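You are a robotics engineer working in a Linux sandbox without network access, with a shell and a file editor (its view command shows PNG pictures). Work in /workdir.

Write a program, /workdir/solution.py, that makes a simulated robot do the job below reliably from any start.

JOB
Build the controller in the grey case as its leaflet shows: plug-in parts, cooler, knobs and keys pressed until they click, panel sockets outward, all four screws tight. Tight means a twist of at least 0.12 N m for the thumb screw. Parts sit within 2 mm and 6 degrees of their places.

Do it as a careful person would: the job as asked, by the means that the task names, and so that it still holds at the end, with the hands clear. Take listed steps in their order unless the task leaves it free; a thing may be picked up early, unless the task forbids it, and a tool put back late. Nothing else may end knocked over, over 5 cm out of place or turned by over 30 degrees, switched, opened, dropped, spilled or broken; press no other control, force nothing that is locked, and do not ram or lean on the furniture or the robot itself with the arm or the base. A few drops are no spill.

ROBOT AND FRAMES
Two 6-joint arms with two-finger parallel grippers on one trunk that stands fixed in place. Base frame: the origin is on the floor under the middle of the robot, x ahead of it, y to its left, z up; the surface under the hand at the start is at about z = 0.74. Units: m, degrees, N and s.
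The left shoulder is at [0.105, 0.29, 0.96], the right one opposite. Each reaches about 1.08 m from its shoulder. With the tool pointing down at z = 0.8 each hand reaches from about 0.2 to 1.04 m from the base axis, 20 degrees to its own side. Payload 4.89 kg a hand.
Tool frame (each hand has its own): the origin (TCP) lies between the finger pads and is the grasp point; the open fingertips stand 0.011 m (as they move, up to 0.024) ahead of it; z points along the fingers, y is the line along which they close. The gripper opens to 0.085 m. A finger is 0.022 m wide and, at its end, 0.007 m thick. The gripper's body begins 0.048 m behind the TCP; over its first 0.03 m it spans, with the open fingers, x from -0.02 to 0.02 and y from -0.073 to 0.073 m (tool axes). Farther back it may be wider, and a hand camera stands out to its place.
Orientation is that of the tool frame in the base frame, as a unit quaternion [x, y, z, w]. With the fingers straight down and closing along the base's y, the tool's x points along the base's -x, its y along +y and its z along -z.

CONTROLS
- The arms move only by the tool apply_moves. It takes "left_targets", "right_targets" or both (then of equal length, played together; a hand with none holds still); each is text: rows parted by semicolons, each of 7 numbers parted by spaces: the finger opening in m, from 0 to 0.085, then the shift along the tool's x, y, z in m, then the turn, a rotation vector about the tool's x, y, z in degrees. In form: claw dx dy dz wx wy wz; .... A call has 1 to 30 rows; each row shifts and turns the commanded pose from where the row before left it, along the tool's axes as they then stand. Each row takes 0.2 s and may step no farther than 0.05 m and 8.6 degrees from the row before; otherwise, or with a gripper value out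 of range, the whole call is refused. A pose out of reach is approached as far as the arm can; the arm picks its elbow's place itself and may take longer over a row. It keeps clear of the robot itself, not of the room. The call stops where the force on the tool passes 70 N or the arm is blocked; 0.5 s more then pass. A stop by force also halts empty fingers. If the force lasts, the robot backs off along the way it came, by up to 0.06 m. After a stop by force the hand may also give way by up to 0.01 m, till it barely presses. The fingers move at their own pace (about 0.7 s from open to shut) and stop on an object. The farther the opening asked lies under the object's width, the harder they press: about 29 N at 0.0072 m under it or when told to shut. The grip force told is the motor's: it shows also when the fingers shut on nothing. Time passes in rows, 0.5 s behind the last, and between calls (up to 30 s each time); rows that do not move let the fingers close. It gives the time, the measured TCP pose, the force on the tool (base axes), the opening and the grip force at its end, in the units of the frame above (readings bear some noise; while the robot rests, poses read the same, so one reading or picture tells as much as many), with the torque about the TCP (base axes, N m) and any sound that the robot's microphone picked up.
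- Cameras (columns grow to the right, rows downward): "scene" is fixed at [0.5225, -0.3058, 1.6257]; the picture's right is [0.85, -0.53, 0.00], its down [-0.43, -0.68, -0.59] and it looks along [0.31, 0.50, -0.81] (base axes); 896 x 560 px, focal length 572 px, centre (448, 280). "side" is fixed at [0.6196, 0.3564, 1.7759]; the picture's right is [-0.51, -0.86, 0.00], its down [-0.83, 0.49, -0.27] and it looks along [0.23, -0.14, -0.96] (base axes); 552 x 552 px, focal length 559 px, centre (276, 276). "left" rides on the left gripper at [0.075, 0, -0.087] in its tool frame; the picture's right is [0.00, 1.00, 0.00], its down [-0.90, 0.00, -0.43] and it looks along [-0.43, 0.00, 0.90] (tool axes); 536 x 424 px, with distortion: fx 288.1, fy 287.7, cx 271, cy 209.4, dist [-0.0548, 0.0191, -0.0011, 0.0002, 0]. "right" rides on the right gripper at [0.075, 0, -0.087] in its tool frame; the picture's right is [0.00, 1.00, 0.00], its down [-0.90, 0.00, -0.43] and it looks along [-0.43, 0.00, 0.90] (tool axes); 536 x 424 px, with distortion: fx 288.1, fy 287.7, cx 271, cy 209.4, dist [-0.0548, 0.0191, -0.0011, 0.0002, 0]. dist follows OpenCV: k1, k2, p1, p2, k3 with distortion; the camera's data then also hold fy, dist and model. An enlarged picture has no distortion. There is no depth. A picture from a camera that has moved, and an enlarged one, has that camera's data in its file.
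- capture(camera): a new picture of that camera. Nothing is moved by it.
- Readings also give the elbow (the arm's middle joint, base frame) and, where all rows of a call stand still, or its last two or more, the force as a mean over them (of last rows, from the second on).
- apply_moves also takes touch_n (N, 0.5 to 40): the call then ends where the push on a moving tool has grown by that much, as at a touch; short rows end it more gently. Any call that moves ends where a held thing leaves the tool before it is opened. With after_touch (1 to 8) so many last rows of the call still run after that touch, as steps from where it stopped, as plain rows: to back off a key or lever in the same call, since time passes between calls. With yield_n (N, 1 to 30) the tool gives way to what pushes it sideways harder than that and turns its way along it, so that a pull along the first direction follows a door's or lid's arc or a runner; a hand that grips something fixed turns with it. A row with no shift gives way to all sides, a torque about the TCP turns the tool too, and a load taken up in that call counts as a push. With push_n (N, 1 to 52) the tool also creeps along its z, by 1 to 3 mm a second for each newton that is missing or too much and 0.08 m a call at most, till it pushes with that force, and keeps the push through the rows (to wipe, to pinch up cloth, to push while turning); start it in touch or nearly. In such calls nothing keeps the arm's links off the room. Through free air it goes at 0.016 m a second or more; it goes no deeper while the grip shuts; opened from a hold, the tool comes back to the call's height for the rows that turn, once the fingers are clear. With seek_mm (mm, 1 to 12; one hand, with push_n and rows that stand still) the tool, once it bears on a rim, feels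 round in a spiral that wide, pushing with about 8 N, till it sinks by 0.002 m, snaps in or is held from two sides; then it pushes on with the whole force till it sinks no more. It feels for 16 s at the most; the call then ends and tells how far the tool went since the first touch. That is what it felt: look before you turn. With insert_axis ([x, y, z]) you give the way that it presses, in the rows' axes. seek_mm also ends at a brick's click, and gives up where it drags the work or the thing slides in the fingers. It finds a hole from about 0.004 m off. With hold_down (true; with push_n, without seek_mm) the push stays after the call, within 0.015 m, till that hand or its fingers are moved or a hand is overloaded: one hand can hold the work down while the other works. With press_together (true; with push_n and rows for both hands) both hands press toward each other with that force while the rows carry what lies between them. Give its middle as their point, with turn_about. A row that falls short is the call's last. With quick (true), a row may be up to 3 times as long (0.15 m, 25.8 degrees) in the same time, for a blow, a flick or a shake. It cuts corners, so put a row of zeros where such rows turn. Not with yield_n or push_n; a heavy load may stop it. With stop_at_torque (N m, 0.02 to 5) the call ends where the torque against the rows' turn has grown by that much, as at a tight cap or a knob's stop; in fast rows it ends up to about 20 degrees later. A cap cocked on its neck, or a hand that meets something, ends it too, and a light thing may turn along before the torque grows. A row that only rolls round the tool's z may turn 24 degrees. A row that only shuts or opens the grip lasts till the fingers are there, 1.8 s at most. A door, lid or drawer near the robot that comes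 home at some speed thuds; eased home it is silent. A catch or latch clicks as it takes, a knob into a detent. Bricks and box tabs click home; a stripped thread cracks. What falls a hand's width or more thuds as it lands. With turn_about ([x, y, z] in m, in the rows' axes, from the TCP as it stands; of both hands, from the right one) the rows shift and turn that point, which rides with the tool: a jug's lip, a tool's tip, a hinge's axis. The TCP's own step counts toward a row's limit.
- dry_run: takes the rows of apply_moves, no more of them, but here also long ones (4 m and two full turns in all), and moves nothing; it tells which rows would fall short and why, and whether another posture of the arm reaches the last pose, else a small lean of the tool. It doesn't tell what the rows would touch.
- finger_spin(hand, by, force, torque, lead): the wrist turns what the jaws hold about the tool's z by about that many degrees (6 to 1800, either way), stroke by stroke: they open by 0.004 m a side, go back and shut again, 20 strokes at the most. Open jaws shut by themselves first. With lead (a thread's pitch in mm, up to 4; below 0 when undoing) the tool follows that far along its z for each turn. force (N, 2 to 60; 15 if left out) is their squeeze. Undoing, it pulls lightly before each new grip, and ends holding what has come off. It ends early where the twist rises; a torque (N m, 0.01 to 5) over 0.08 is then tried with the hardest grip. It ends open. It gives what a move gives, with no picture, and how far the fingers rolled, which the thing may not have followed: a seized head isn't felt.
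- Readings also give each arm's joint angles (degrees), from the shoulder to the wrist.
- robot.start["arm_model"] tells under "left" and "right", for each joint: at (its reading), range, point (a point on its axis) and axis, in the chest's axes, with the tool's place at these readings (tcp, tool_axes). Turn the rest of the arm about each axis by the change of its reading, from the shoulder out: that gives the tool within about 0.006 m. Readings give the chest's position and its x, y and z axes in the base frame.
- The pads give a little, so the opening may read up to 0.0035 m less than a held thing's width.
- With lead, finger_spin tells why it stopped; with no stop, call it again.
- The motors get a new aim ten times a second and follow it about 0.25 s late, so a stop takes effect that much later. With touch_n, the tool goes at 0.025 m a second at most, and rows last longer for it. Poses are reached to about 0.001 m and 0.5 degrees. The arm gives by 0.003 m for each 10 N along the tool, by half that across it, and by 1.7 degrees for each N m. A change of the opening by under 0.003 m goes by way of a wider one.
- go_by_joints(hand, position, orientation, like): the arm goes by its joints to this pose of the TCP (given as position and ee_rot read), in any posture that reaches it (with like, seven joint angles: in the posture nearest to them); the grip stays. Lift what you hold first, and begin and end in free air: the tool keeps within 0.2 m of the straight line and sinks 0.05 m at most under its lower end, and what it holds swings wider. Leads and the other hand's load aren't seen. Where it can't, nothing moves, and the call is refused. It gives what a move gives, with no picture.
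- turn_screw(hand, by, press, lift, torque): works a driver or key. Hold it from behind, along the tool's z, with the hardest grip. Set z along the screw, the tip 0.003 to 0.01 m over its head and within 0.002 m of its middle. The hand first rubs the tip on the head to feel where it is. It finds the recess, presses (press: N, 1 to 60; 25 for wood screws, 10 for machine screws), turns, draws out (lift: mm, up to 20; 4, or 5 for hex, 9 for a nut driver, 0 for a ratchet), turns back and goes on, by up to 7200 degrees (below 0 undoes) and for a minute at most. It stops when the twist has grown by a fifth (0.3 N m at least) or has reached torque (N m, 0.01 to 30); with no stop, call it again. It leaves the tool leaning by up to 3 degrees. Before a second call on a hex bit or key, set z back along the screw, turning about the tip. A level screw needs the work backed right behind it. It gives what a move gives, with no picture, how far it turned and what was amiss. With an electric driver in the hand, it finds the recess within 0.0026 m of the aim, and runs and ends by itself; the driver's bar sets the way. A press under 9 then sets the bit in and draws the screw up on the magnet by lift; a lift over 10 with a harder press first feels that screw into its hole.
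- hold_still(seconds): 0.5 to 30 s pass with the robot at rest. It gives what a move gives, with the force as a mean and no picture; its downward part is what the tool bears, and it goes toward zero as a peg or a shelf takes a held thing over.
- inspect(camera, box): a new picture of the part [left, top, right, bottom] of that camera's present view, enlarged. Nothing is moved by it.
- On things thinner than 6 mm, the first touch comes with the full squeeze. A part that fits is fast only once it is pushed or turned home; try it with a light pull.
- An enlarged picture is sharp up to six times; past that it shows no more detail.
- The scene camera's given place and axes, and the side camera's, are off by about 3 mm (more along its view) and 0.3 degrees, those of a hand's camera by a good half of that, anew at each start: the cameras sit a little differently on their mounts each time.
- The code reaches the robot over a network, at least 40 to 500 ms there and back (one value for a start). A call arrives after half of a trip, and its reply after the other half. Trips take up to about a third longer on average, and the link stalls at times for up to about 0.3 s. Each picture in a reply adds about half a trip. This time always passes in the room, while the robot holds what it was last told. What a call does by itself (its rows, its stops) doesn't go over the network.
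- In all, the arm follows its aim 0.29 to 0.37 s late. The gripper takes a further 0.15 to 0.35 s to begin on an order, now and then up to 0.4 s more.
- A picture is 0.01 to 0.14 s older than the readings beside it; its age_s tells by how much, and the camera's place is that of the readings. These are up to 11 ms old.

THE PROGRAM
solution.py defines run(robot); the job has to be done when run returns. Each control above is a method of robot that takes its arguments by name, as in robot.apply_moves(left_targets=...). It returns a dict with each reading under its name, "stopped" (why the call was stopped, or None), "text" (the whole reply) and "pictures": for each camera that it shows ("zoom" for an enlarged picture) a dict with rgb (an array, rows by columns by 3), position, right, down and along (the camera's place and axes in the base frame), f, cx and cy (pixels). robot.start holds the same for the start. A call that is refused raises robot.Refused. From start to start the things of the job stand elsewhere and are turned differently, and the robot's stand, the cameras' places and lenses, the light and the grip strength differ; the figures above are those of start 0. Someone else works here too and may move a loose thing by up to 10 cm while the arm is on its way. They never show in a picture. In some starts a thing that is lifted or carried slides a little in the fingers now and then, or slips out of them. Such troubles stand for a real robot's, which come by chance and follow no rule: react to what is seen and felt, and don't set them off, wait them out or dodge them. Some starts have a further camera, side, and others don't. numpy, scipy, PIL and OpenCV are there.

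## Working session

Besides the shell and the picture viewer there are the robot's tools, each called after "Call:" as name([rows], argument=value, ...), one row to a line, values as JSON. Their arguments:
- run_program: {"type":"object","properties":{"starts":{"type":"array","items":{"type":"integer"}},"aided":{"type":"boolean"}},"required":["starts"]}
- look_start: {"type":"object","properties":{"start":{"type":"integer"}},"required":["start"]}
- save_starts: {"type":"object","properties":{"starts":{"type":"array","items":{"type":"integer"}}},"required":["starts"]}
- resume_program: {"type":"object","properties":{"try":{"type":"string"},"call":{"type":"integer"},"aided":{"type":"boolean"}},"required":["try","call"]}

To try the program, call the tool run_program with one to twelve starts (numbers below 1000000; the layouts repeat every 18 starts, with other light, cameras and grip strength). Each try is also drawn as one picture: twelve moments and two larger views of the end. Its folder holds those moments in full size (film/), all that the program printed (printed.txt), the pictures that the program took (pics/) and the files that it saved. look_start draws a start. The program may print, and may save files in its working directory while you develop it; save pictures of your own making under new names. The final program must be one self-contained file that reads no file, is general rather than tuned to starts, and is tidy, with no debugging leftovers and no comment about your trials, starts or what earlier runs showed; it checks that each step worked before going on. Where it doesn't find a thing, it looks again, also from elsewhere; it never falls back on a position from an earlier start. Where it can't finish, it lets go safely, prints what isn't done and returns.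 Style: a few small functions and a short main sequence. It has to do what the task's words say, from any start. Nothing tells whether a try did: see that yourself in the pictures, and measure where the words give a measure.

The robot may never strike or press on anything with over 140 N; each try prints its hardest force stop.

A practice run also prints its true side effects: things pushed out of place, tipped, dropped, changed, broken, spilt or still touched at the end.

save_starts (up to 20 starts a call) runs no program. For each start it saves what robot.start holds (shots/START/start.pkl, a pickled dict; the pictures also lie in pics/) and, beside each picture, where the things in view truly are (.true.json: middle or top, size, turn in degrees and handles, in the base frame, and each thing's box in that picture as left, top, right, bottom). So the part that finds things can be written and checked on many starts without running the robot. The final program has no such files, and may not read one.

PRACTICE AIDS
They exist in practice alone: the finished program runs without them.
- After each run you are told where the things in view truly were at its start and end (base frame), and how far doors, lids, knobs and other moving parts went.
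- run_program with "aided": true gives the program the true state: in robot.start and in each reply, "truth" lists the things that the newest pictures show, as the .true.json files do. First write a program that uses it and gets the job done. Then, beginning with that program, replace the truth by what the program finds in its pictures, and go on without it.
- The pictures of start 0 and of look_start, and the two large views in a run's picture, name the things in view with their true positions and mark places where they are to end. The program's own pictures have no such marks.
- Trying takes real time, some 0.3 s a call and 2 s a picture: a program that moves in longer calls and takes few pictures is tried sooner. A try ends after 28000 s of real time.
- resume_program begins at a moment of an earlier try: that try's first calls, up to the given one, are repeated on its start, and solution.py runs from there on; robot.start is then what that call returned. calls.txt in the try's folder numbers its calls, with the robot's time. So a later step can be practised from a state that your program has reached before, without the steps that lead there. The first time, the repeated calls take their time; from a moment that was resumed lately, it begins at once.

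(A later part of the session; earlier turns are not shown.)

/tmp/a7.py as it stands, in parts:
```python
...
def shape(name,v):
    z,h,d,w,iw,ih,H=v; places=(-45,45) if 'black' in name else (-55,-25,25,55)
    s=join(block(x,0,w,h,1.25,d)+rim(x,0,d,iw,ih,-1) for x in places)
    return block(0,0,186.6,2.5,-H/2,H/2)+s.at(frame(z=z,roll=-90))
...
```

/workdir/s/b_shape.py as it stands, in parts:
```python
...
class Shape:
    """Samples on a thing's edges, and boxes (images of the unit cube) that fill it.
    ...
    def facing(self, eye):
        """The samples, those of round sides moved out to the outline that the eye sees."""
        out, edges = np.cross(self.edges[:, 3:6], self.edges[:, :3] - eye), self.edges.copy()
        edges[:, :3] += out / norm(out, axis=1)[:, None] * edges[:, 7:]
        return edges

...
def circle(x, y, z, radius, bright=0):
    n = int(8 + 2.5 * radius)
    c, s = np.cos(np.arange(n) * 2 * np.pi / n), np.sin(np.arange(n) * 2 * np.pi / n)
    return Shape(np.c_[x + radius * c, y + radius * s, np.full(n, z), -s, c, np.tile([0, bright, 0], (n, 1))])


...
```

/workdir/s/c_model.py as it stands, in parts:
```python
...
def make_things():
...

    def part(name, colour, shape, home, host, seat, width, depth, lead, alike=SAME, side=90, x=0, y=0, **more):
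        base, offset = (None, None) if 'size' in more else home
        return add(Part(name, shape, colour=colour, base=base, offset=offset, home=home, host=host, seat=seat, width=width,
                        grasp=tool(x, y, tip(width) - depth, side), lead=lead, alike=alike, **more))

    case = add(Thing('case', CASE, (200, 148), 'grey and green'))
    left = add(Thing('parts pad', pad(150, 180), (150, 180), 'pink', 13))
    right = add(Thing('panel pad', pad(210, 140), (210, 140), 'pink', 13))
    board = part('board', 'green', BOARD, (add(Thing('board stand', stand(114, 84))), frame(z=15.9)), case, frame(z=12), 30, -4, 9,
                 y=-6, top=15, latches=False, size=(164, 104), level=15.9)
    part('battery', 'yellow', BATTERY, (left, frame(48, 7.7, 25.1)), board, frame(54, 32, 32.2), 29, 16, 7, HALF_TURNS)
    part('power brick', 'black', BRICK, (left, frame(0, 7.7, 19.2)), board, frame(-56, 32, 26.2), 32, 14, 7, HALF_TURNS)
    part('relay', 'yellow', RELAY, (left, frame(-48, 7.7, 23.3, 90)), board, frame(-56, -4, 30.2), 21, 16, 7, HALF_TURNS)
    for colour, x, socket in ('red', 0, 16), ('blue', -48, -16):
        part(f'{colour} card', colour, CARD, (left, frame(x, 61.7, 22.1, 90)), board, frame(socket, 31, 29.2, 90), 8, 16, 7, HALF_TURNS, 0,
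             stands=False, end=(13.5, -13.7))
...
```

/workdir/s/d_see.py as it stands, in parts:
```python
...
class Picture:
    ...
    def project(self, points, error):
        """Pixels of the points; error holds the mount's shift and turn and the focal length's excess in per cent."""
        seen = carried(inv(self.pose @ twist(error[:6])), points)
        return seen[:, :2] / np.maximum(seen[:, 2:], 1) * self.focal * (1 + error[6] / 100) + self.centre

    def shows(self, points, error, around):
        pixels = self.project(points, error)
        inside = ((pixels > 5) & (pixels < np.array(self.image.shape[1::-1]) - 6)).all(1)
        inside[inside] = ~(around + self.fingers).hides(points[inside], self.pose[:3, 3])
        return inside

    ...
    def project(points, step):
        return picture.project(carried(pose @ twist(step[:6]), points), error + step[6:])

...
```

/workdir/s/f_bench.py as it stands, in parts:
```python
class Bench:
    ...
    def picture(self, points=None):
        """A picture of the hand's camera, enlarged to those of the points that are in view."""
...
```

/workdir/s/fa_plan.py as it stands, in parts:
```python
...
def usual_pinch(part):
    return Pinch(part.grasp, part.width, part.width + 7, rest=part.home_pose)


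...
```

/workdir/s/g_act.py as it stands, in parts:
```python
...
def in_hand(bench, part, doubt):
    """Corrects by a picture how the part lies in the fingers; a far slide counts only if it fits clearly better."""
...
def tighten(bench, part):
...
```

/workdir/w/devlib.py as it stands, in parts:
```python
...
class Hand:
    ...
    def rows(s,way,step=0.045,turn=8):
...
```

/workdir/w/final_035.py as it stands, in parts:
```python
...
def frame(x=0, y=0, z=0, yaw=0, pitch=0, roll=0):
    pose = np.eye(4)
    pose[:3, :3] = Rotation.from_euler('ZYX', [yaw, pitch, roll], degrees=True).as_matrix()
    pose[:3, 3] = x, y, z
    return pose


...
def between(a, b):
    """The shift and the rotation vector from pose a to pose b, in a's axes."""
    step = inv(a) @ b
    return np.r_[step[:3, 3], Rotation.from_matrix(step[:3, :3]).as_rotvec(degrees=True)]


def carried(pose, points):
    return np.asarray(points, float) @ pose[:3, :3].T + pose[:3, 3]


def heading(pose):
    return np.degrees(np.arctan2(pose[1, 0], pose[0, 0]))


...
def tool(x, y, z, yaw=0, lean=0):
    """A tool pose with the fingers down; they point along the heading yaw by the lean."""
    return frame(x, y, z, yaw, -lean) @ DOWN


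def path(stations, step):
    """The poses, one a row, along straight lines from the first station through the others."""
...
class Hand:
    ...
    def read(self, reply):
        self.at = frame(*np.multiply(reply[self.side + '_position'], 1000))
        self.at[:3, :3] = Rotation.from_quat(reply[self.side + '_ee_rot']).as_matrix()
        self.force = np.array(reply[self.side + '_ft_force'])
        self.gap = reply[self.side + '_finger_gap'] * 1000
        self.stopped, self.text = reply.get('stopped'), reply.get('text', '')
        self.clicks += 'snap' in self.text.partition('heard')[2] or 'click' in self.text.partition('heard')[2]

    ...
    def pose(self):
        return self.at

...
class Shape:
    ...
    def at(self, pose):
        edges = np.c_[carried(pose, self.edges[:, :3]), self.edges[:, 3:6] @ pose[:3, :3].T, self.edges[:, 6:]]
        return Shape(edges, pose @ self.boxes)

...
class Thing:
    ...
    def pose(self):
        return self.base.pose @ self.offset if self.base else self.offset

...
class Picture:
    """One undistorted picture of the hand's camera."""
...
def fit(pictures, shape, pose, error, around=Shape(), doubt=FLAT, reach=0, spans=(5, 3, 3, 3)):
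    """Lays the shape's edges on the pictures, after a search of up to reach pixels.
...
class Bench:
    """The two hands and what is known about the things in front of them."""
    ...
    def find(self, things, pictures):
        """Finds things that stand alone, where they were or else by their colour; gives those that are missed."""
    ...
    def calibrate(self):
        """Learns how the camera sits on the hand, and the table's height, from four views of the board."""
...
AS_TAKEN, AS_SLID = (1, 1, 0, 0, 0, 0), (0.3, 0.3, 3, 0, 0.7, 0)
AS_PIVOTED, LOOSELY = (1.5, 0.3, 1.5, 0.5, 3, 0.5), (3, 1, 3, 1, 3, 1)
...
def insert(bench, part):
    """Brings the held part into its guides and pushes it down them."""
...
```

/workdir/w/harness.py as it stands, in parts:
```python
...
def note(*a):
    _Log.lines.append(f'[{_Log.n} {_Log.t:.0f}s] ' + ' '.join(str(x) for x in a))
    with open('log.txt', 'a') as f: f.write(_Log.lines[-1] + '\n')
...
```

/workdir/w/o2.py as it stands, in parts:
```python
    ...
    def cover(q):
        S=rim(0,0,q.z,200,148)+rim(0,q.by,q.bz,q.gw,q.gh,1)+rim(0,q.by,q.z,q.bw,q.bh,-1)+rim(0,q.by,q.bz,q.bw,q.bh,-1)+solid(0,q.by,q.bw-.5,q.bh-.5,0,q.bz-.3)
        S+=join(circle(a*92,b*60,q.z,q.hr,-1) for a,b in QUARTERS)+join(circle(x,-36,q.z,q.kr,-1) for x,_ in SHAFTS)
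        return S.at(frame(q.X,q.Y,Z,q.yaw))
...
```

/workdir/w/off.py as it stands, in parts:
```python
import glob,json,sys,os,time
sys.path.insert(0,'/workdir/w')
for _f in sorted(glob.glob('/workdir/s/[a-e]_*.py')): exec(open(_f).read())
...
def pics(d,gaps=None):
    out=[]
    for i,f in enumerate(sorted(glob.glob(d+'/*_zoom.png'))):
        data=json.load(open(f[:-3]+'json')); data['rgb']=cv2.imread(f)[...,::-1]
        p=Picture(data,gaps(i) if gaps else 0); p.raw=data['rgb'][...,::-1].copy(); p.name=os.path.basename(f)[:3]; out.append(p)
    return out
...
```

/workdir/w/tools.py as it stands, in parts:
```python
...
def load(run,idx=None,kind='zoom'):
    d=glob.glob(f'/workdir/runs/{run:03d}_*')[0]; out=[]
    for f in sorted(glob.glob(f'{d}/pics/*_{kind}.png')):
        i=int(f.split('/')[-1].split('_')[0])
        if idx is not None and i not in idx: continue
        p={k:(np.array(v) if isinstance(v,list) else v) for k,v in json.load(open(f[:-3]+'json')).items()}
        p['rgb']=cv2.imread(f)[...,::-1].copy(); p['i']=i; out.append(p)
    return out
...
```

```bash
cd /workdir; tail -75 runs/036_start110/calls.txt; ls runs/036_start110 runs/036_start110/film; ls runs/036_start110/pics | tail -30
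```

```text
558 1070.8 s apply_moves
559 1073.9 s apply_moves
560 1076.3 s apply_moves
561 1140.0 s finger_spin
562 1201.5 s finger_spin
563 1235.6 s finger_spin
564 1236.6 s apply_moves
565 1238.6 s apply_moves
566 1240.3 s apply_moves
567 1243.1 s apply_moves
568 1245.9 s apply_moves
569 1248.3 s apply_moves
570 1249.7 s apply_moves
571 1254.6 s apply_moves
572 1255.8 s apply_moves
573 1256.0 s inspect
574 1259.1 s apply_moves
575 1260.3 s apply_moves
576 1260.5 s inspect
577 1265.2 s apply_moves
578 1265.4 s inspect
579 1265.7 s inspect
580 1266.8 s apply_moves
581 1267.8 s apply_moves
582 1268.8 s apply_moves
583 1269.8 s apply_moves
584 1270.9 s apply_moves
585 1271.9 s apply_moves
586 1273.9 s apply_moves
587 1275.3 s apply_moves
588 1275.5 s inspect
589 1277.1 s apply_moves
590 1279.3 s apply_moves
591 1279.5 s inspect
592 1279.8 s inspect
593 1281.0 s apply_moves
594 1283.9 s apply_moves
595 1284.9 s apply_moves
596 1286.0 s apply_moves
597 1287.0 s apply_moves
598 1288.0 s apply_moves
599 1289.0 s apply_moves
600 1290.0 s apply_moves
601 1291.0 s apply_moves
602 1292.0 s apply_moves
603 1293.0 s apply_moves
604 1294.0 s apply_moves
605 1295.1 s apply_moves
606 1296.1 s apply_moves
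607 1297.1 s apply_moves
608 1298.2 s apply_moves
609 1301.0 s apply_moves
610 1303.8 s apply_moves
611 1306.2 s apply_moves
612 1323.7 s apply_moves
613 1326.1 s apply_moves
614 1347.2 s finger_spin
615 1348.8 s apply_moves
616 1350.2 s apply_moves
617 1351.8 s apply_moves
618 1354.7 s apply_moves
619 1357.1 s apply_moves
620 1359.5 s apply_moves
621 1360.9 s apply_moves
622 1362.9 s apply_moves
623 1363.1 s inspect
624 1368.7 s apply_moves
625 1371.8 s apply_moves
626 1372.8 s apply_moves
627 1379.6 s apply_moves
628 1381.9 s apply_moves
629 1382.9 s apply_moves
630 1384.6 s apply_moves
631 1388.7 s apply_moves
632 1393.9 s apply_moves
runs/036_start110:
calls.txt
film
film.png
pics
printed.txt
solution.py

runs/036_start110/film:
00_0s.png
01_44s.png
02_89s.png
03_137s.png
04_196s.png
05_278s.png
06_440s.png
07_606s.png
08_788s.png
09_984s.png
10_1202s.png
11_1394s.png
589_zoom.json
589_zoom.png
592_zoom.json
592_zoom.png
594_zoom.json
594_zoom.png
595_zoom.json
595_zoom.png
603_zoom.json
603_zoom.png
606_zoom.json
606_zoom.png
607_zoom.json
607_zoom.png
628_zoom.json
628_zoom.png
631_zoom.json
631_zoom.png
634_zoom.json
634_zoom.png
635_zoom.json
635_zoom.png
644_zoom.json
644_zoom.png
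647_zoom.json
647_zoom.png
648_zoom.json
648_zoom.png
680_zoom.json
680_zoom.png
```

View /workdir/runs/036_start110/film.png

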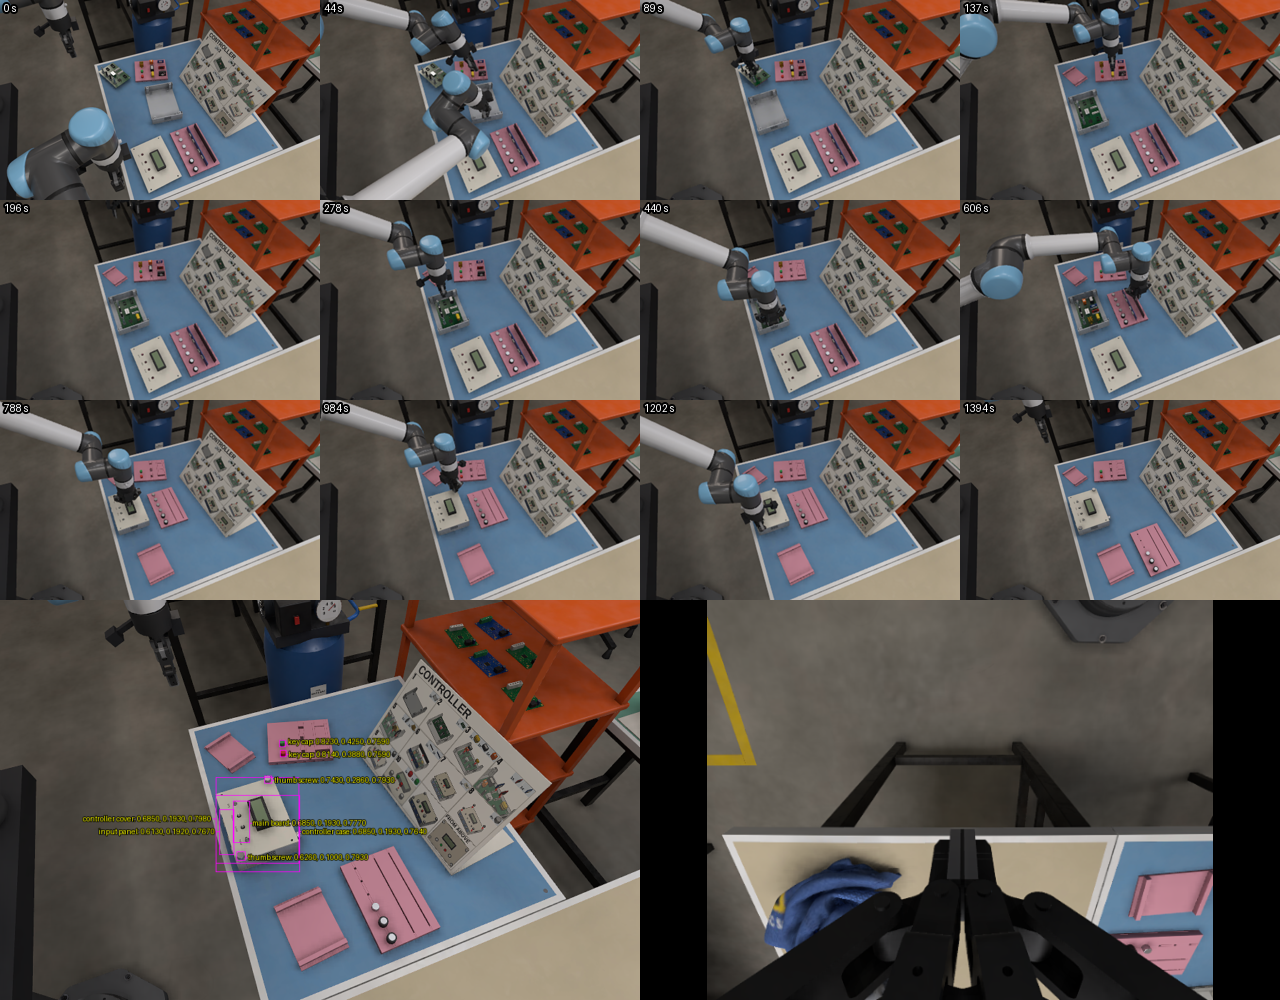

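```bash
cd /workdir; python3 - <<'E'
from PIL import Image
d='runs/036_start110/'
ims=[Image.open(d+f'pics/{n}_zoom.png').convert('RGB') for n in (644,647,648,680)]
print([i.size for i in ims])
f=Image.open(d+'film/11_1394s.png').convert('RGB'); print(f.size)
W,H=f.size
ims.append(f.crop((int(W*.3),int(H*.4),int(W*.55),int(H*.72))))
M=Image.new('RGB',(1920,1010))
for i,c in enumerate(ims): M.paste(c.resize((640,505),Image.LANCZOS),(640*(i%3),505*(i//3)))
M.save('/tmp/a.png')
E
cat mk.sh mkfinal.sh; cat w/harness.py; ls s w; cat w/lg w/ev2
```

```text
[(536, 421), (536, 421), (536, 421), (536, 421)]
(640, 400)
#!/bin/bash
export LC_ALL=C
cd /workdir; cat s/*.py w/harness.py "$@" > solution.py; python3 -c "import ast;ast.parse(open('solution.py').read())"
#!/bin/bash
export LC_ALL=C
cd /workdir; cat s/*.py | grep -v '^ *note(' | python3 -c "
import sys
s=sys.stdin.read().replace('except Trouble as trouble:\n            part.astray','except Trouble:\n            part.astray')
open('solution.py','w').write(s)"
python3 -c "import ast;ast.parse(open('solution.py').read())"; grep -c 'note(' solution.py; wc -l solution.py


# ---- development harness
import time as _time, pickle as _pickle, sys as _sys
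np.set_printoptions(precision=2, suppress=True, linewidth=220)
class _Log:
    n = 0; t = 0; lines = []; robot = None; pic = 0; bench = None; truth = None
def note(*a):
    _Log.lines.append(f'[{_Log.n} {_Log.t:.0f}s] ' + ' '.join(str(x) for x in a))
    with open('log.txt', 'a') as f: f.write(_Log.lines[-1] + '\n')
class _Proxy:
    def __init__(s, r): s._r = r; s.start = r.start; s.Refused = r.Refused
    def __getattr__(s, name):
        def call(**kw):
            r = getattr(s._r, name)(**kw); _Log.n += 1; _Log.t = r.get('time', _Log.t); _Log.truth = r.get('truth') or _Log.truth
            if 'left_position' in r:
                extra = [l[:500] for l in r['text'].split('\n') if l and not l.startswith(('left_', 'right_', 'time', 'chest', 'left joints', 'right joints'))]
                opts = {k: v for k, v in kw.items() if 'targets' not in k}
                rows = kw.get('left_targets', kw.get('right_targets', '')).count(';') + 1
                note('   .', name[:6], rows, opts or '', np.array(r['left_position']) * 1e3, 'f', np.array(r['left_ft_force']), f"g {r['left_finger_gap']*1e3:.1f}/{r['left_grasp_force']:.0f}", *(['R', np.array(r['right_position']) * 1e3, np.array(r['right_ft_force'])] if 'right_targets' in kw else []), *extra)
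            return r
        return call
_play = play
def play(paths, **o):
    ok = _play(paths, **o); h = _Log.bench.hand
    if h in paths and ok and 'push_n' not in o: note('      e', between(paths[h][-1], h.at), len(paths[h]))
    return ok
_fit = fit
def fit(pictures, shape, pose, error, around=Shape(), *a, **kw):
    out = _fit(pictures, shape, pose, error, around, *a, **kw)
    who = _sys._getframe(1).f_code.co_name
    if who not in ('<listcomp>', 'best'): note('  fit', who, between(pose, out[0]), f'{out[2]:.2f}', out[1] if who == 'calibrate' else '')
    if who == '<listcomp>' or who == 'best': return out
    p = pictures[-1]; im = np.clip(p.image[..., ::-1], 0, 255).astype(np.uint8).copy(); S = shape.at(out[0]); S = Shape(S.facing(p.pose[:3, 3]), S.boxes); k = p.shows(S.edges[:, :3], out[1], around + S)
    if k.any():
        o, h = peaks(profiles(p, shape, out[0], out[1], around, 3)[0])
        for u, oo, hh in zip(p.project(S.edges[k, :3], out[1]), o, h): cv2.circle(im, (int(u[0] * 8), int(u[1] * 8)), 9, (0, 255, 0) if abs(oo) < 1 and hh > 3 else (0, 0, 255), -1, cv2.LINE_AA, 3)
    cv2.imwrite(f'fit{_Log.n:04d}_{who}.jpg', im)
    return out
_best_fit = best_fit
def best_fit(pictures, part, guesses, error, around, accept):
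    t0 = _time.time(); out = _best_fit(pictures, part, guesses, error, around, accept); ims = []
    for p in pictures:
        im = np.clip(p.image[..., ::-1], 0, 255).astype(np.uint8).copy()
        if out:
            S = part.shape.at(out.pose); E = S.facing(p.pose[:3, 3]); E = E[p.shows(E[:, :3], error, around + S)]
            for u in p.project(E[:, :3], error): cv2.circle(im, (int(u[0] * 8), int(u[1] * 8)), 10, (0, 255, 0), -1, cv2.LINE_AA, 3)
        ims.append(im)
    cv2.imwrite(f'loc{_Log.n:04d}.jpg', np.hstack(ims))
    c = out and carried(out.pose, part.shape.bounds()[0]); T = _Log.truth and (_Log.truth['things'] if isinstance(_Log.truth, dict) else _Log.truth)
    tr = out and T and min(T, key=lambda t: norm(np.array(t['centre']) * 1e3 - c))
    note('SIGHT', part.name, out and (round(float(out.share), 2), out.count, c, round(np.degrees(np.arccos(out.pose[2, 2])))), tr and (tr['name'], round(norm(np.array(tr['centre']) * 1e3 - c), 1), tr.get('tilt')))
    return out
def _state(b):
    return dict(things={n: (getattr(t.base, 'name', getattr(t.base, 'side', None)), t.offset, getattr(t, 'astray', 0), getattr(t, 'pinch', None) and (tuple(t.pinch), t.pinch.grasp is t.grasp)) for n, t in b.things.items()}, error=b.error, table=b.table, misses=b.misses,
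                hands=[(h.opening, h.held) for h in (b.hand, b.helper)], trail=b.trail)
def _restore(b, path):
    s = _pickle.load(open(path, 'rb')); b.error, b.table, b.trail = s['error'], s['table'], s['trail']
    for h, v in zip((b.hand, b.helper), s['hands']): h.opening, h.held = v
    for n, (base, off, astray, pinch) in s['things'].items():
        t = b.things[n]; t.base, t.offset, t.astray = dict(b.things, left=b.hand, right=b.helper).get(base), off, astray
        if pinch: t.pinch = Pinch(*pinch[0])._replace(**({'grasp': t.grasp} if pinch[1] else {}))
def _traced(f):
    def g(bench, *a, **k):
        note('==', f.__name__, *[x.name for x in a if hasattr(x, 'name')])
        with open(f'state{_Log.n:04d}.pkl', 'wb') as o: _pickle.dump(_state(bench), o)
        return f(bench, *a, **k)
    return g
for _n in ('pick_up', 'place', 'slide', 'bring_panel_pad', 'build_in', 'put_down', 'hand_over', 'drag'):
    if _n in globals(): globals()[_n] = _traced(globals()[_n])
_Bench = Bench
class Bench(_Bench):
    def __init__(s, robot): _Bench.__init__(s, robot); _Log.bench = s
_run = run
def run(robot):
    t0 = _time.time()
    try: globals().get('test', _run)(_Proxy(robot))
    except Exception:
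        import traceback; note('CRASH', traceback.format_exc()); print(traceback.format_exc()[-600:])
    note('real', round(_time.time() - t0))
s:
a_base.py
b_shape.py
c_model.py
d_see.py
e_find.py
f_bench.py
fa_plan.py
g_act.py
h_run.py

w:
a.jpg
a.png
an5.py
b.png
c.png
cal4.py
dat.py
dev.py
devlib.py
ds.py
ed.py
err13.pkl
ev
ev2
ev_ds.py
fb.py
fc.py
final_035.py
fp.py
fr.py
harness.py
keep
l1.txt
l2.txt
lc
lg
loc
m.py
m0.png
m1.png
m2.png
mont.py
o1.py
o2.py
o3.py
o4.py
o5.py
oc.py
off.py
p1.py
p2.py
p2lib.py
p3.py
p4.py
p5.py
p6.py
pfit.py
reach.py
s_025
s_027
s_028
s_029
s_034
s_035
s_nominal
sm.py
t1.py
t10.py
t11.py
t12.py
t13.py
t14.py
t15.py
t16.py
t2.py
t3.py
t4.py
t5.py
t6.py
t7.py
t8.py
t9.py
tab.py
tools.py
v.png
v1.py
v2.py
v3.py
v4.py
v5.py
v6.py
wd.py
#!/bin/bash
# lg run [from] [to]: compact log
cd /workdir; awk -v a=${2:-0} -v b=${3:-99999} '{n=substr($1,2)+0; if (n>=a && n<=b) print}' runs/$1*/log.txt | sed -E 's/the force on the tool changed by as much as was asked; the commanded pose now lies on the row.s line, as far along as the tool got/TOUCH/; s/ +/ /g; s/\[ /[/g; s/apply_ //' | cut -c1-${W:-260}
#!/bin/bash
# terse events
cd /workdir; W=400 w/ev "$@" | grep -v "\] down\|seek\|practice drop\|slide case\|== drag" | python3 -c "
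import sys,re
out=[];nn=0
for l in sys.stdin:
    l=l.strip()
    if 'None None' in l: nn+=1; continue
    l=re.sub(r' \d+s\]',']',l); l=re.sub(r'(\d\d\d)\.\d*',r'\1',l); l=re.sub(r'[()\[\],\x27]','',l); l=re.sub(' +',' ',l)
    print((f'(none x{nn}) ' if nn else '')+l); nn=0
"
```

View /tmp/a.png

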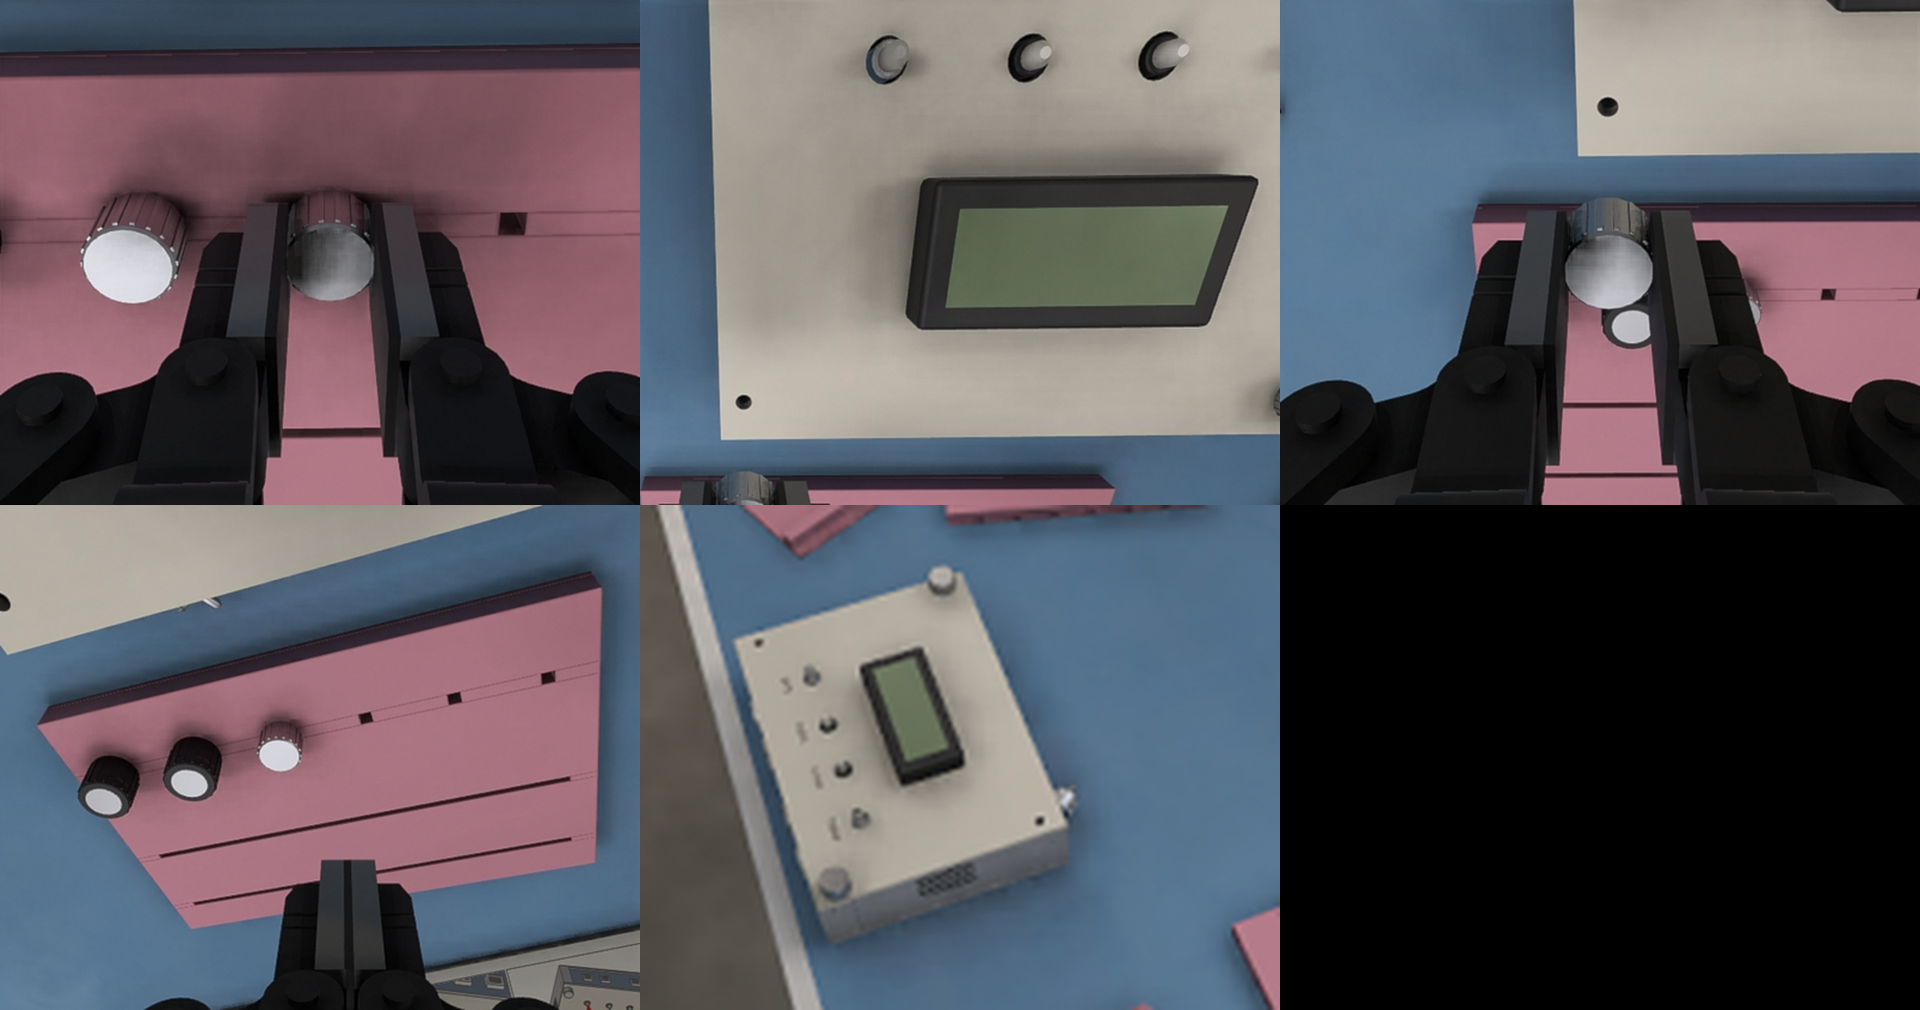

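```bash
cd /workdir; cat runs/036_start110/pics/648_zoom.json; echo; ls runs/036_start110/pics | head -24 | tr '\n' ' '; cat > /tmp/rep.py <<'E'
import sys, json, glob, pickle, numpy as np
from PIL import Image
sys.path.insert(0,'/workdir/w')
import importlib.util
spec=importlib.util.spec_from_file_location('sol',sys.argv[2] if len(sys.argv)>2 else '/workdir/w/final_035.py'); S=importlib.util.module_from_spec(spec); sys.modules['sol']=S; spec.loader.exec_module(S)
from sol import *
np.set_printoptions(precision=2,suppress=True,linewidth=200)
D='/workdir/runs/'+sys.argv[1]+'/pics/'
names=sorted(glob.glob(D+'*_zoom.png'),key=lambda p:int(p.split('/')[-1].split('_')[0]))
def pic(n,gap=85):
    p=names[n] if n<0 or not glob.glob(D+f'{n:03d}_zoom.png') or n<7 else D+f'{n:03d}_zoom.png'
    d=json.load(open(p[:-3]+'json')); d['rgb']=np.array(Image.open(p).convert('RGB')); return Picture(d,gap)
class R: 
    start={k+x:v for k in('left','right') for x,v in {'_position':[0,0,0],'_ee_rot':[0,1,0,0],'_ft_force':[0,0,0],'_finger_gap':.085}.items()}
def bench():
    b=Bench(R); b.find([t for t in b.things.values() if t.size],[pic(i) for i in range(3)])
    it=iter([pic(i) for i in range(3,7)]); b.travel=lambda *a:None; b.picture=lambda *a:next(it); b.calibrate(); return b
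E
cat > /tmp/r1.py <<'E'
exec(open('/tmp/rep.py').read())
b=bench(); print(b.error,b.table)
T=b.things; cover=T['cover']; sc=T['screw 3']
pickle.dump((b.error,b.table),open('/tmp/cal110.pkl','wb'))
p=pic(647,16); f=fit([p],cover.shape,frame(685,193,b.table+52,-89),b.error,reach=14); print('cover',f.pose[:3,3],heading(f.pose),f.share,f.count, 'hole',carried(f.pose,(92,60,0)))
print('tool',p.tool[:3,3])
for n in 644,648:
  for doubt in AS_TAKEN,AS_SLID,AS_PIVOTED,(3,3,3,10,10,0):
    p=pic(n,16); off=inv(sc.grasp); f=fit([p],sc.shape.at(off),p.tool,b.error,doubt=doubt,spans=(10,7,5,3,3)); 
    o=inv(p.tool)@f.pose@off
    print(n,doubt,between(p.tool,f.pose),round(f.share,2),f.count,'tip',carried(o,(0,0,-21)),'head',o[:3,3])
E
python3 /tmp/r1.py 036_start110
```

```text
{"position": [0.6745, 0.1009, 0.9649], "right": [-0.0042, 1.0, 0.0005], "down": [0.8998, 0.0035, 0.4364], "along": [0.4363, 0.0022, -0.8998], "f": 622.7, "cx": 268.0, "cy": 118.7, "age_s": 0.048}
000_left.json 000_left.png 000_right.json 000_right.png 000_scene.json 000_scene.png 000_side.json 000_side.png 004_zoom.json 004_zoom.png 006_zoom.json 006_zoom.png 009_zoom.json 009_zoom.png 012_zoom.json 012_zoom.png 014_zoom.json 014_zoom.png 017_zoom.json 017_zoom.png 019_zoom.json 019_zoom.png 022_zoom.json 022_zoom.png [-0.8  -0.85 -0.98 -0.08 -0.16  0.26 -0.46] 739.4647584178387
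cover [686.91 193.34 791.46] -89.34044782525447 0.7955555555555556 225 hole [747.97 102.04 791.46]
tool [750.09 101.25 878.41]
644 (1, 1, 0, 0, 0, 0) [2.56 0.26 0.   0.   0.   0.  ] 0.58 45 tip [ 2.56  0.26 36.68] head [ 2.56  0.26 15.68]
644 (0.3, 0.3, 3, 0, 0.7, 0) [ 0.08  0.33  3.23 -0.   -0.07  0.  ] 0.58 45 tip [ 0.04  0.33 39.91] head [ 0.06  0.33 18.91]
644 (1.5, 0.3, 1.5, 0.5, 3, 0.5) [ 1.45  0.28  1.78 -0.32 -0.65 -0.02] 0.72 43 tip [ 1.04  0.49 38.46] head [ 1.27  0.37 17.46]
644 (3, 3, 3, 10, 10, 0) [-0.28  1.9   3.07  4.7   1.3  -0.12] 0.64 44 tip [ 0.55 -1.1  39.62] head [ 0.07  0.62 18.7 ]
648 (1, 1, 0, 0, 0, 0) [ 0.8  -0.38  0.    0.    0.   -0.  ] 0.38 45 tip [ 0.8  -0.38 36.68] head [ 0.8  -0.38 15.68]
648 (0.3, 0.3, 3, 0, 0.7, 0) [ 0.   -0.08  1.44  0.   -0.04  0.  ] 0.38 40 tip [-0.02 -0.08 38.12] head [-0.01 -0.08 17.12]
648 (1.5, 0.3, 1.5, 0.5, 3, 0.5) [-0.02 -0.2   0.3   0.26  2.17  0.  ] 0.43 47 tip [ 1.37 -0.37 36.95] head [ 0.58 -0.27 15.97]
648 (3, 3, 3, 10, 10, 0) [-1.33  0.58  1.36  2.27  3.39  0.08] 0.49 47 tip [ 0.84 -0.87 37.94] head [-0.4  -0.04 17.  ]
```

```bash
cd /workdir; ls runs/036_start110/pics/*zoom.png | tail -32 | xargs -n1 basename | tr '\n' ' '; cat > /tmp/r2.py <<'E'
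exec(open('/tmp/rep.py').read())
b=Bench(R); b.error,b.table=pickle.load(open('/tmp/cal110.pkl','rb'))
T=b.things; cover=T['cover']; sc=T['screw 3']
def draw(p,shape,pose,around=Shape(),z=4):
    im=np.clip(p.image[...,::-1],0,255).astype(np.uint8); Sx=shape.at(pose); E=Sx.facing(p.pose[:3,3]); E=E[p.shows(E[:,:3],b.error,around+Sx)]; U=p.project(E[:,:3],b.error)
    c=U.mean(0).astype(int)-60; im=cv2.resize(im[c[1]:c[1]+120,c[0]:c[0]+120],None,fx=z,fy=z,interpolation=cv2.INTER_CUBIC)
    for u in (U-c+.5)*z-.5: cv2.circle(im,(int(u[0]*8),int(u[1]*8)),14,(0,255,0),-1,cv2.LINE_AA,3)
    return im
nums=[int(n.split('/')[-1][:3]) for n in names]
i=nums.index(648); rows=[]
for k in (14,7,0):
    a,s,t,c,h=nums[i-k-4:i-k+1]; sc=T[f'screw {3-k//7}']
    p=pic(c,16); f=fit([p],cover.shape,frame(685,193,b.table+52,-89),b.error,reach=14); print(c,'cover',f.pose[:3,3],heading(f.pose),f.share,f.count)
    p=pic(a,23); pd=T['panel pad']; f=fit([p],pd.shape,frame(875,160,b.table+13,-90),b.error,reach=25); print(' pad',f.pose[:3,3],heading(f.pose),f.share,f.count)
    e=f.pose@sc.offset
    p=pic(s,23); f=fit([p],sc.shape,e,b.error,pd.shape.at(f.pose),reach=14); print(' screw',e[:3,3],f.pose[:3,3],f.share,f.count); ims=[draw(p,sc.shape,f.pose)]
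    p=pic(t,16); print(' tool',p.tool[:3,3]); off=inv(sc.grasp); ims.append(draw(p,sc.shape.at(off),p.tool))
    f=fit([p],sc.shape.at(off),p.tool,b.error,doubt=AS_TAKEN,spans=(10,7,5,3,3)); print(' taken',between(p.tool,f.pose),f.share); ims.append(draw(p,sc.shape.at(off),f.pose))
    off=inv(p.tool)@f.pose@off
    p=pic(h,16); f=fit([p],sc.shape.at(off),p.tool,b.error,doubt=AS_SLID,spans=(10,7,5,3,3)); print(' slid',between(p.tool,f.pose),f.share); ims.append(draw(p,sc.shape.at(off),f.pose))
    rows.append(np.hstack(ims))
cv2.imwrite('/tmp/a.png',np.vstack(rows))
E
python3 /tmp/r2.py 036_start110
```

```text
463_zoom.png 464_zoom.png 488_zoom.png 489_zoom.png 492_zoom.png 495_zoom.png 497_zoom.png 500_zoom.png 509_zoom.png 512_zoom.png 534_zoom.png 537_zoom.png 539_zoom.png 540_zoom.png 548_zoom.png 551_zoom.png 552_zoom.png 589_zoom.png 592_zoom.png 594_zoom.png 595_zoom.png 603_zoom.png 606_zoom.png 607_zoom.png 628_zoom.png 631_zoom.png 634_zoom.png 635_zoom.png 644_zoom.png 647_zoom.png 648_zoom.png 680_zoom.png 551 cover [686.58 195.62 791.46] -89.59318930716368 0.8235294117647058 255
 pad [875.77 162.35 752.46] -89.7614548625532 1.0 48
 screw [835.01 249.38 764.76] [835.2  249.1  764.76] 0.6274509803921569 51
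 tool [836.52 249.56 779.91]
 taken [ 1.17  0.28 -0.    0.   -0.    0.  ] 0.5681818181818182
 slid [ 0.13 -0.01 -0.46  0.    1.01 -0.  ] 0.8297872340425532
606 cover [686.6  192.76 791.46] -89.54546399115598 0.883248730964467 197
 pad [876.06 162.15 752.46] -89.76135282821872 0.9591836734693877 49
 screw [835.44 215.18 764.76] [835.61 215.04 764.76] 0.6 50
 tool [835.49 215.3  780.05]
 taken [ 0.22  0.23 -0.   -0.    0.   -0.  ] 0.7111111111111111
 slid [-0.06  0.06 -0.17 -0.    0.85 -0.  ] 0.8936170212765957
647 cover [686.91 193.34 791.46] -89.34044782525447 0.7955555555555556 225
 pad [876.4  162.4  752.46] -89.74497047696164 0.9807692307692307 52
 screw [835.91 181.42 764.76] [836.08 181.16 764.76] 0.5882352941176471 51
 tool [838.18 181.22 780.53]
 taken [2.56 0.26 0.   0.   0.   0.  ] 0.5777777777777777
 slid [ 0.05  0.01 -0.36  0.    0.86 -0.  ] 0.8409090909090909
```

View /tmp/a.png

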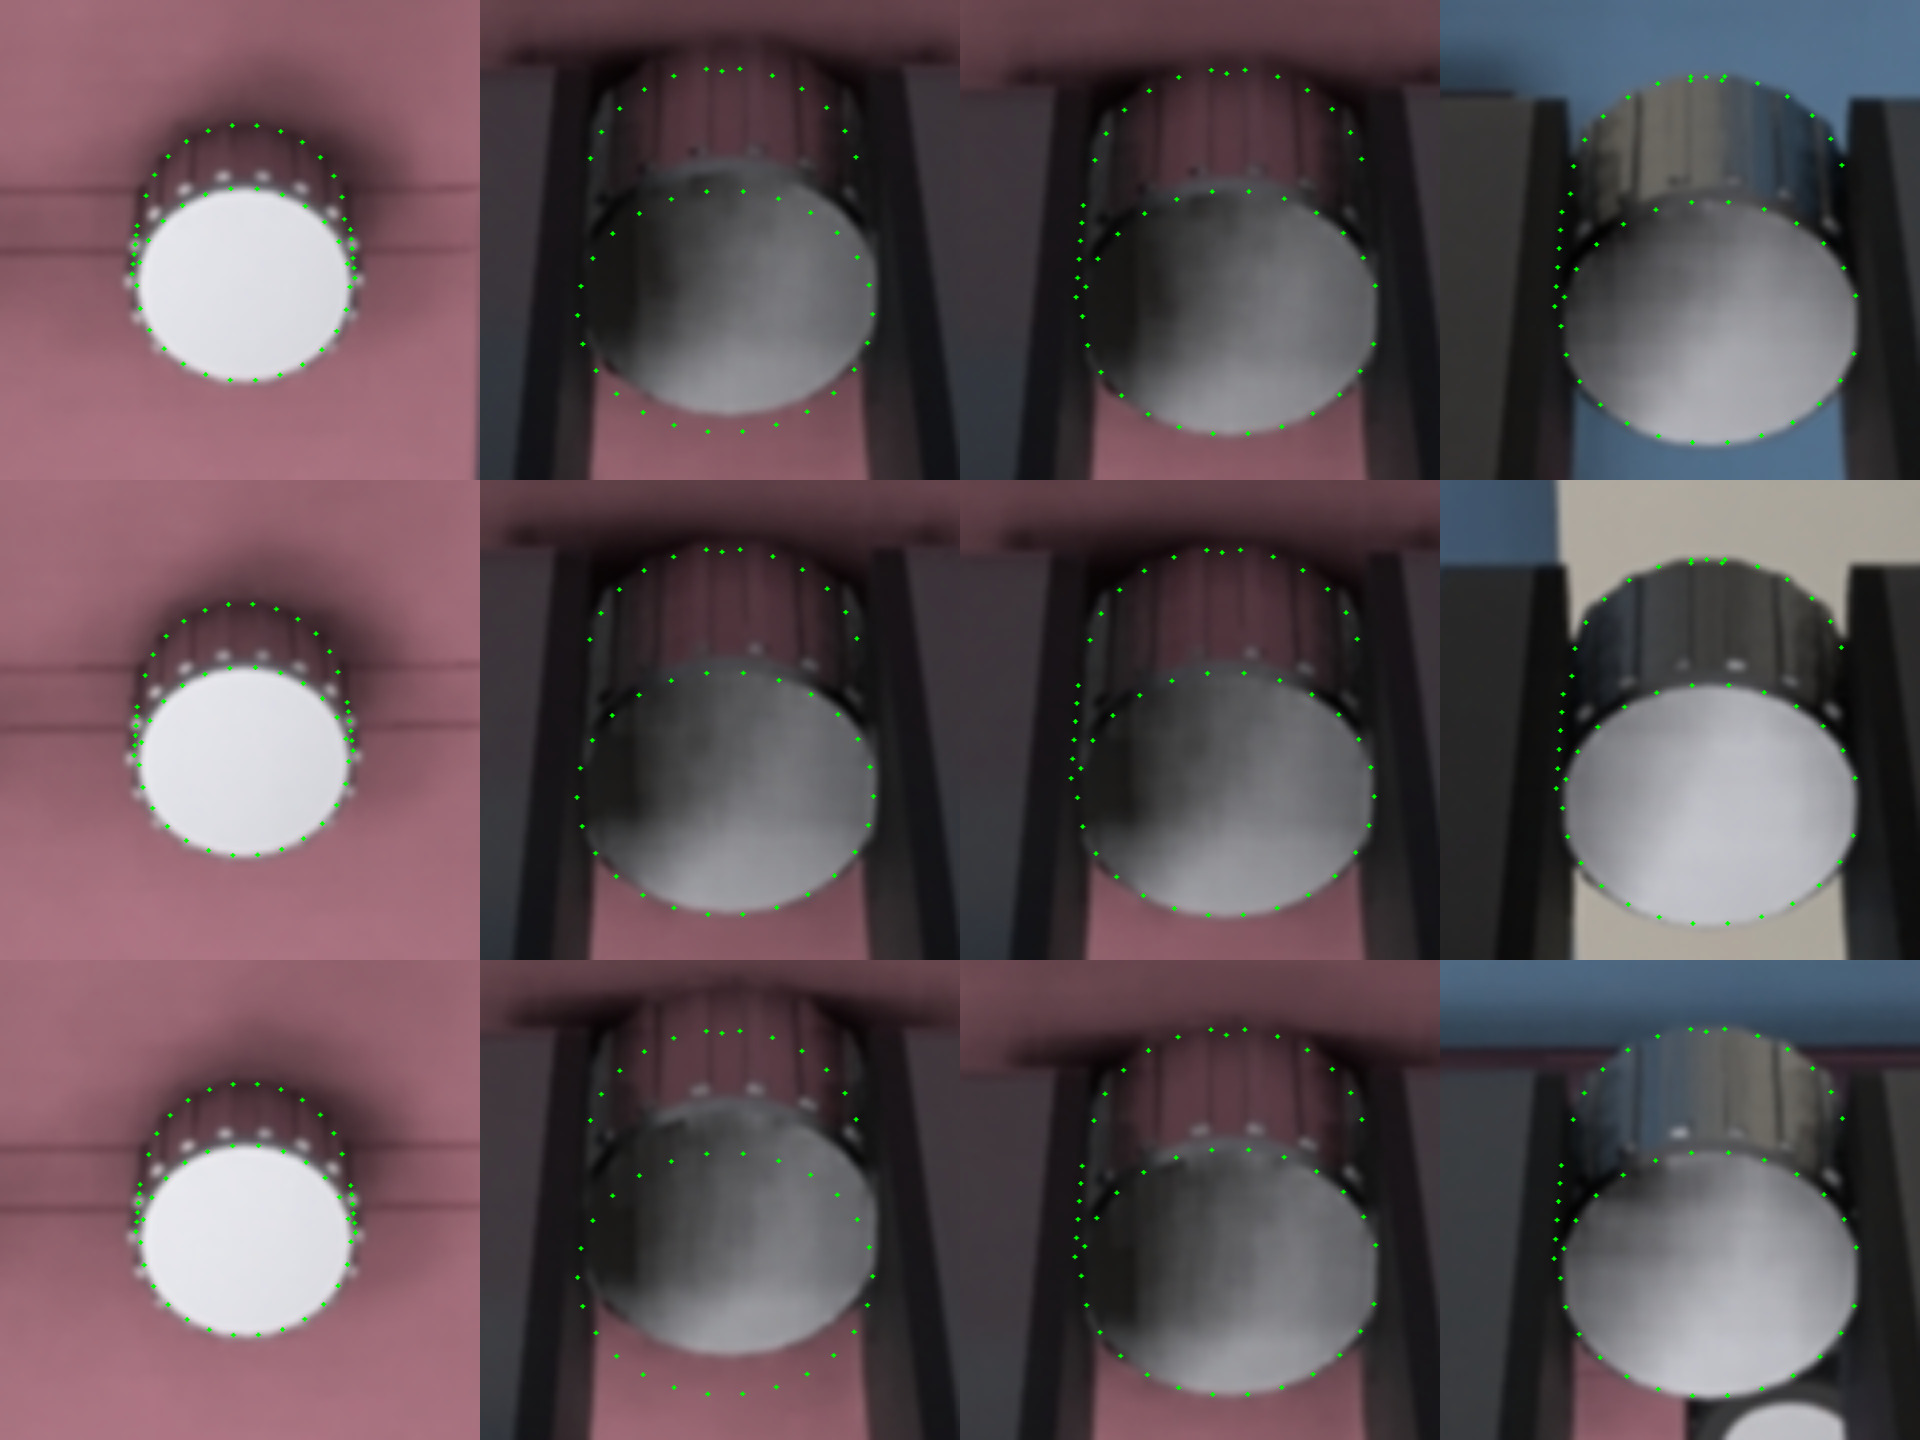

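```bash
cd /workdir; cat > w/t17.py <<'E'

def test(robot):
    b = Bench(robot); T = b.things
    b.error, b.table = np.array([-0.8, -0.85, -0.98, -0.08, -0.16, 0.26, -0.46]), 739.465
    T['case'].offset = frame(686.9, 193.3, b.table, -89.34)
    T['panel pad'].offset = frame(876.4, 162.4, b.table + 13, -89.74)
    T['parts pad'].offset = frame(875, 425, b.table + 13, -105)
    T['board stand'].offset = frame(677, 459, b.table, -66); T['cover stand'].offset = frame(723, -86, b.table, -85)
    part = T['screw 3']
    for p in b.parts[:b.parts.index(part)]: p.base, p.offset = p.host, p.seat
    h = b.hand; h.opening, h.held = 0, h.gap
    part.pinch = usual_pinch(part); part.base, part.offset = h, frame(2.4, 0.26, 0.1) @ inv(part.grasp)
    insert(b, part)
    in_hand(b, part, AS_PIVOTED)
    note('part', between(part.host.pose @ part.seat, part.pose))
    tighten(b, part)
    b.picture()
E
./mk.sh w/t17.py; python3 - <<'E'
import glob
for d in sorted(glob.glob('/workdir/runs/03[56]_*')):
    L=[l.split() for l in open(d+'/calls.txt')]; t=[0]+[float(l[1]) for l in L]; run=0; runs=[]; seeks=[]
    for i,l in enumerate(L):
        dt=t[i+1]-t[i]
        if l[3]=='apply_moves' and dt<1.45: run+=1
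        else:
            if run>=13: runs.append((i,run))
            run=0
        if l[3]=='apply_moves' and dt>9 and L[i-1][3]!='inspect': seeks.append((i+1,round(dt)))
    print(d[-3:],runs,seeks)
E
```

```text
100 [(718, 14)] []
101 [(349, 14)] []
102 [] []
103 [(396, 14), (432, 14), (719, 14)] []
104 [(133, 14)] []
105 [(151, 14), (268, 14), (285, 14), (311, 14), (375, 14), (607, 14)] []
106 [(396, 14)] []
107 [(166, 13), (701, 14)] [(450, 9)]
108 [] []
109 [(60, 14), (582, 14)] []
110 [(288, 14), (335, 14), (519, 14), (608, 14)] [(267, 11), (523, 10), (612, 18)]
111 [] []
112 [] []
113 [(516, 14), (531, 14)] []
114 [(425, 14)] []
115 [] []
116 [(409, 14)] [(493, 11)]
117 [(573, 14), (730, 14)] [(577, 10)]
118 [(99, 14), (179, 14), (434, 14), (484, 14), (800, 14)] []
119 [(367, 14), (416, 13), (592, 14)] []
```

Call:
resume_program(try="036_start110", call=589)

```text
start 110: the program ran to its end; ended at 1491 s after 24 calls; force stops 0; side effects: none; picture: runs/037_start110/film.png
truly, at the start (base frame, m): controller case middle [0.861, 0.184, 0.764], turned -97.0 degrees; main board middle [0.677, 0.459, 0.78], turned -66.0 degrees; case fan middle [0.928, 0.363, 0.763], turned -105.0 degrees; input panel middle [0.916, -0.084, 0.764], turned -88.0 degrees; output panel middle [0.959, -0.082, 0.764], turned -88.0 degrees; controller cover middle [0.723, -0.086, 0.764], turned -85.0 degrees; plug-in relay middle [0.9, 0.469, 0.761], turned -15.0 degrees; power brick middle [0.888, 0.423, 0.759], turned -105.0 degrees; radio card middle [0.952, 0.456, 0.761], turned -105.0 degrees; input card middle [0.94, 0.409, 0.761], turned 75.0 degrees; backup battery middle [0.876, 0.376, 0.762], turned -105.0 degrees; processor cooler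 middle [0.842, 0.474, 0.764], turned -105.0 degrees; key cap middle [0.828, 0.424, 0.759], turned -105.0 degrees; key cap middle [0.819, 0.387, 0.759], turned -105.0 degrees; thumb screw middle [0.864, 0.001, 0.754], turned -88.0 degrees; thumb screw middle [0.865, -0.033, 0.754], turned -88.0 degrees
truly, at the end (base frame, m): controller case middle [0.685, 0.193, 0.764], turned -89.0 degrees; main board middle [0.685, 0.193, 0.777], turned -89.0 degrees; case fan middle [0.687, 0.103, 0.766], turned -89.0 degrees; input panel middle [0.613, 0.192, 0.767], turned -89.0 degrees; output panel middle [0.758, 0.194, 0.767], turned -89.0 degrees; controller cover middle [0.686, 0.193, 0.798], turned -89.0 degrees; plug-in relay middle [0.68, 0.249, 0.769], turned -89.0 degrees; power brick middle [0.716, 0.25, 0.766], turned -89.0 degrees; radio card middle [0.716, 0.21, 0.768], turned -89.0 degrees; input card middle [0.717, 0.178, 0.768], turned 91.0 degrees; backup battery middle [0.718, 0.14, 0.77], turned -89.0 degrees; processor cooler middle [0.681, 0.141, 0.766], turned -89.0 degrees; key cap middle [0.823, 0.425, 0.759], turned -105.0 degrees; key cap middle [0.814, 0.388, 0.759], turned -104.0 degrees; thumb screw middle [0.743, 0.286, 0.793], turned -117.0 degrees; thumb screw middle [0.627, 0.1, 0.793], turned -109.0 degrees
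```

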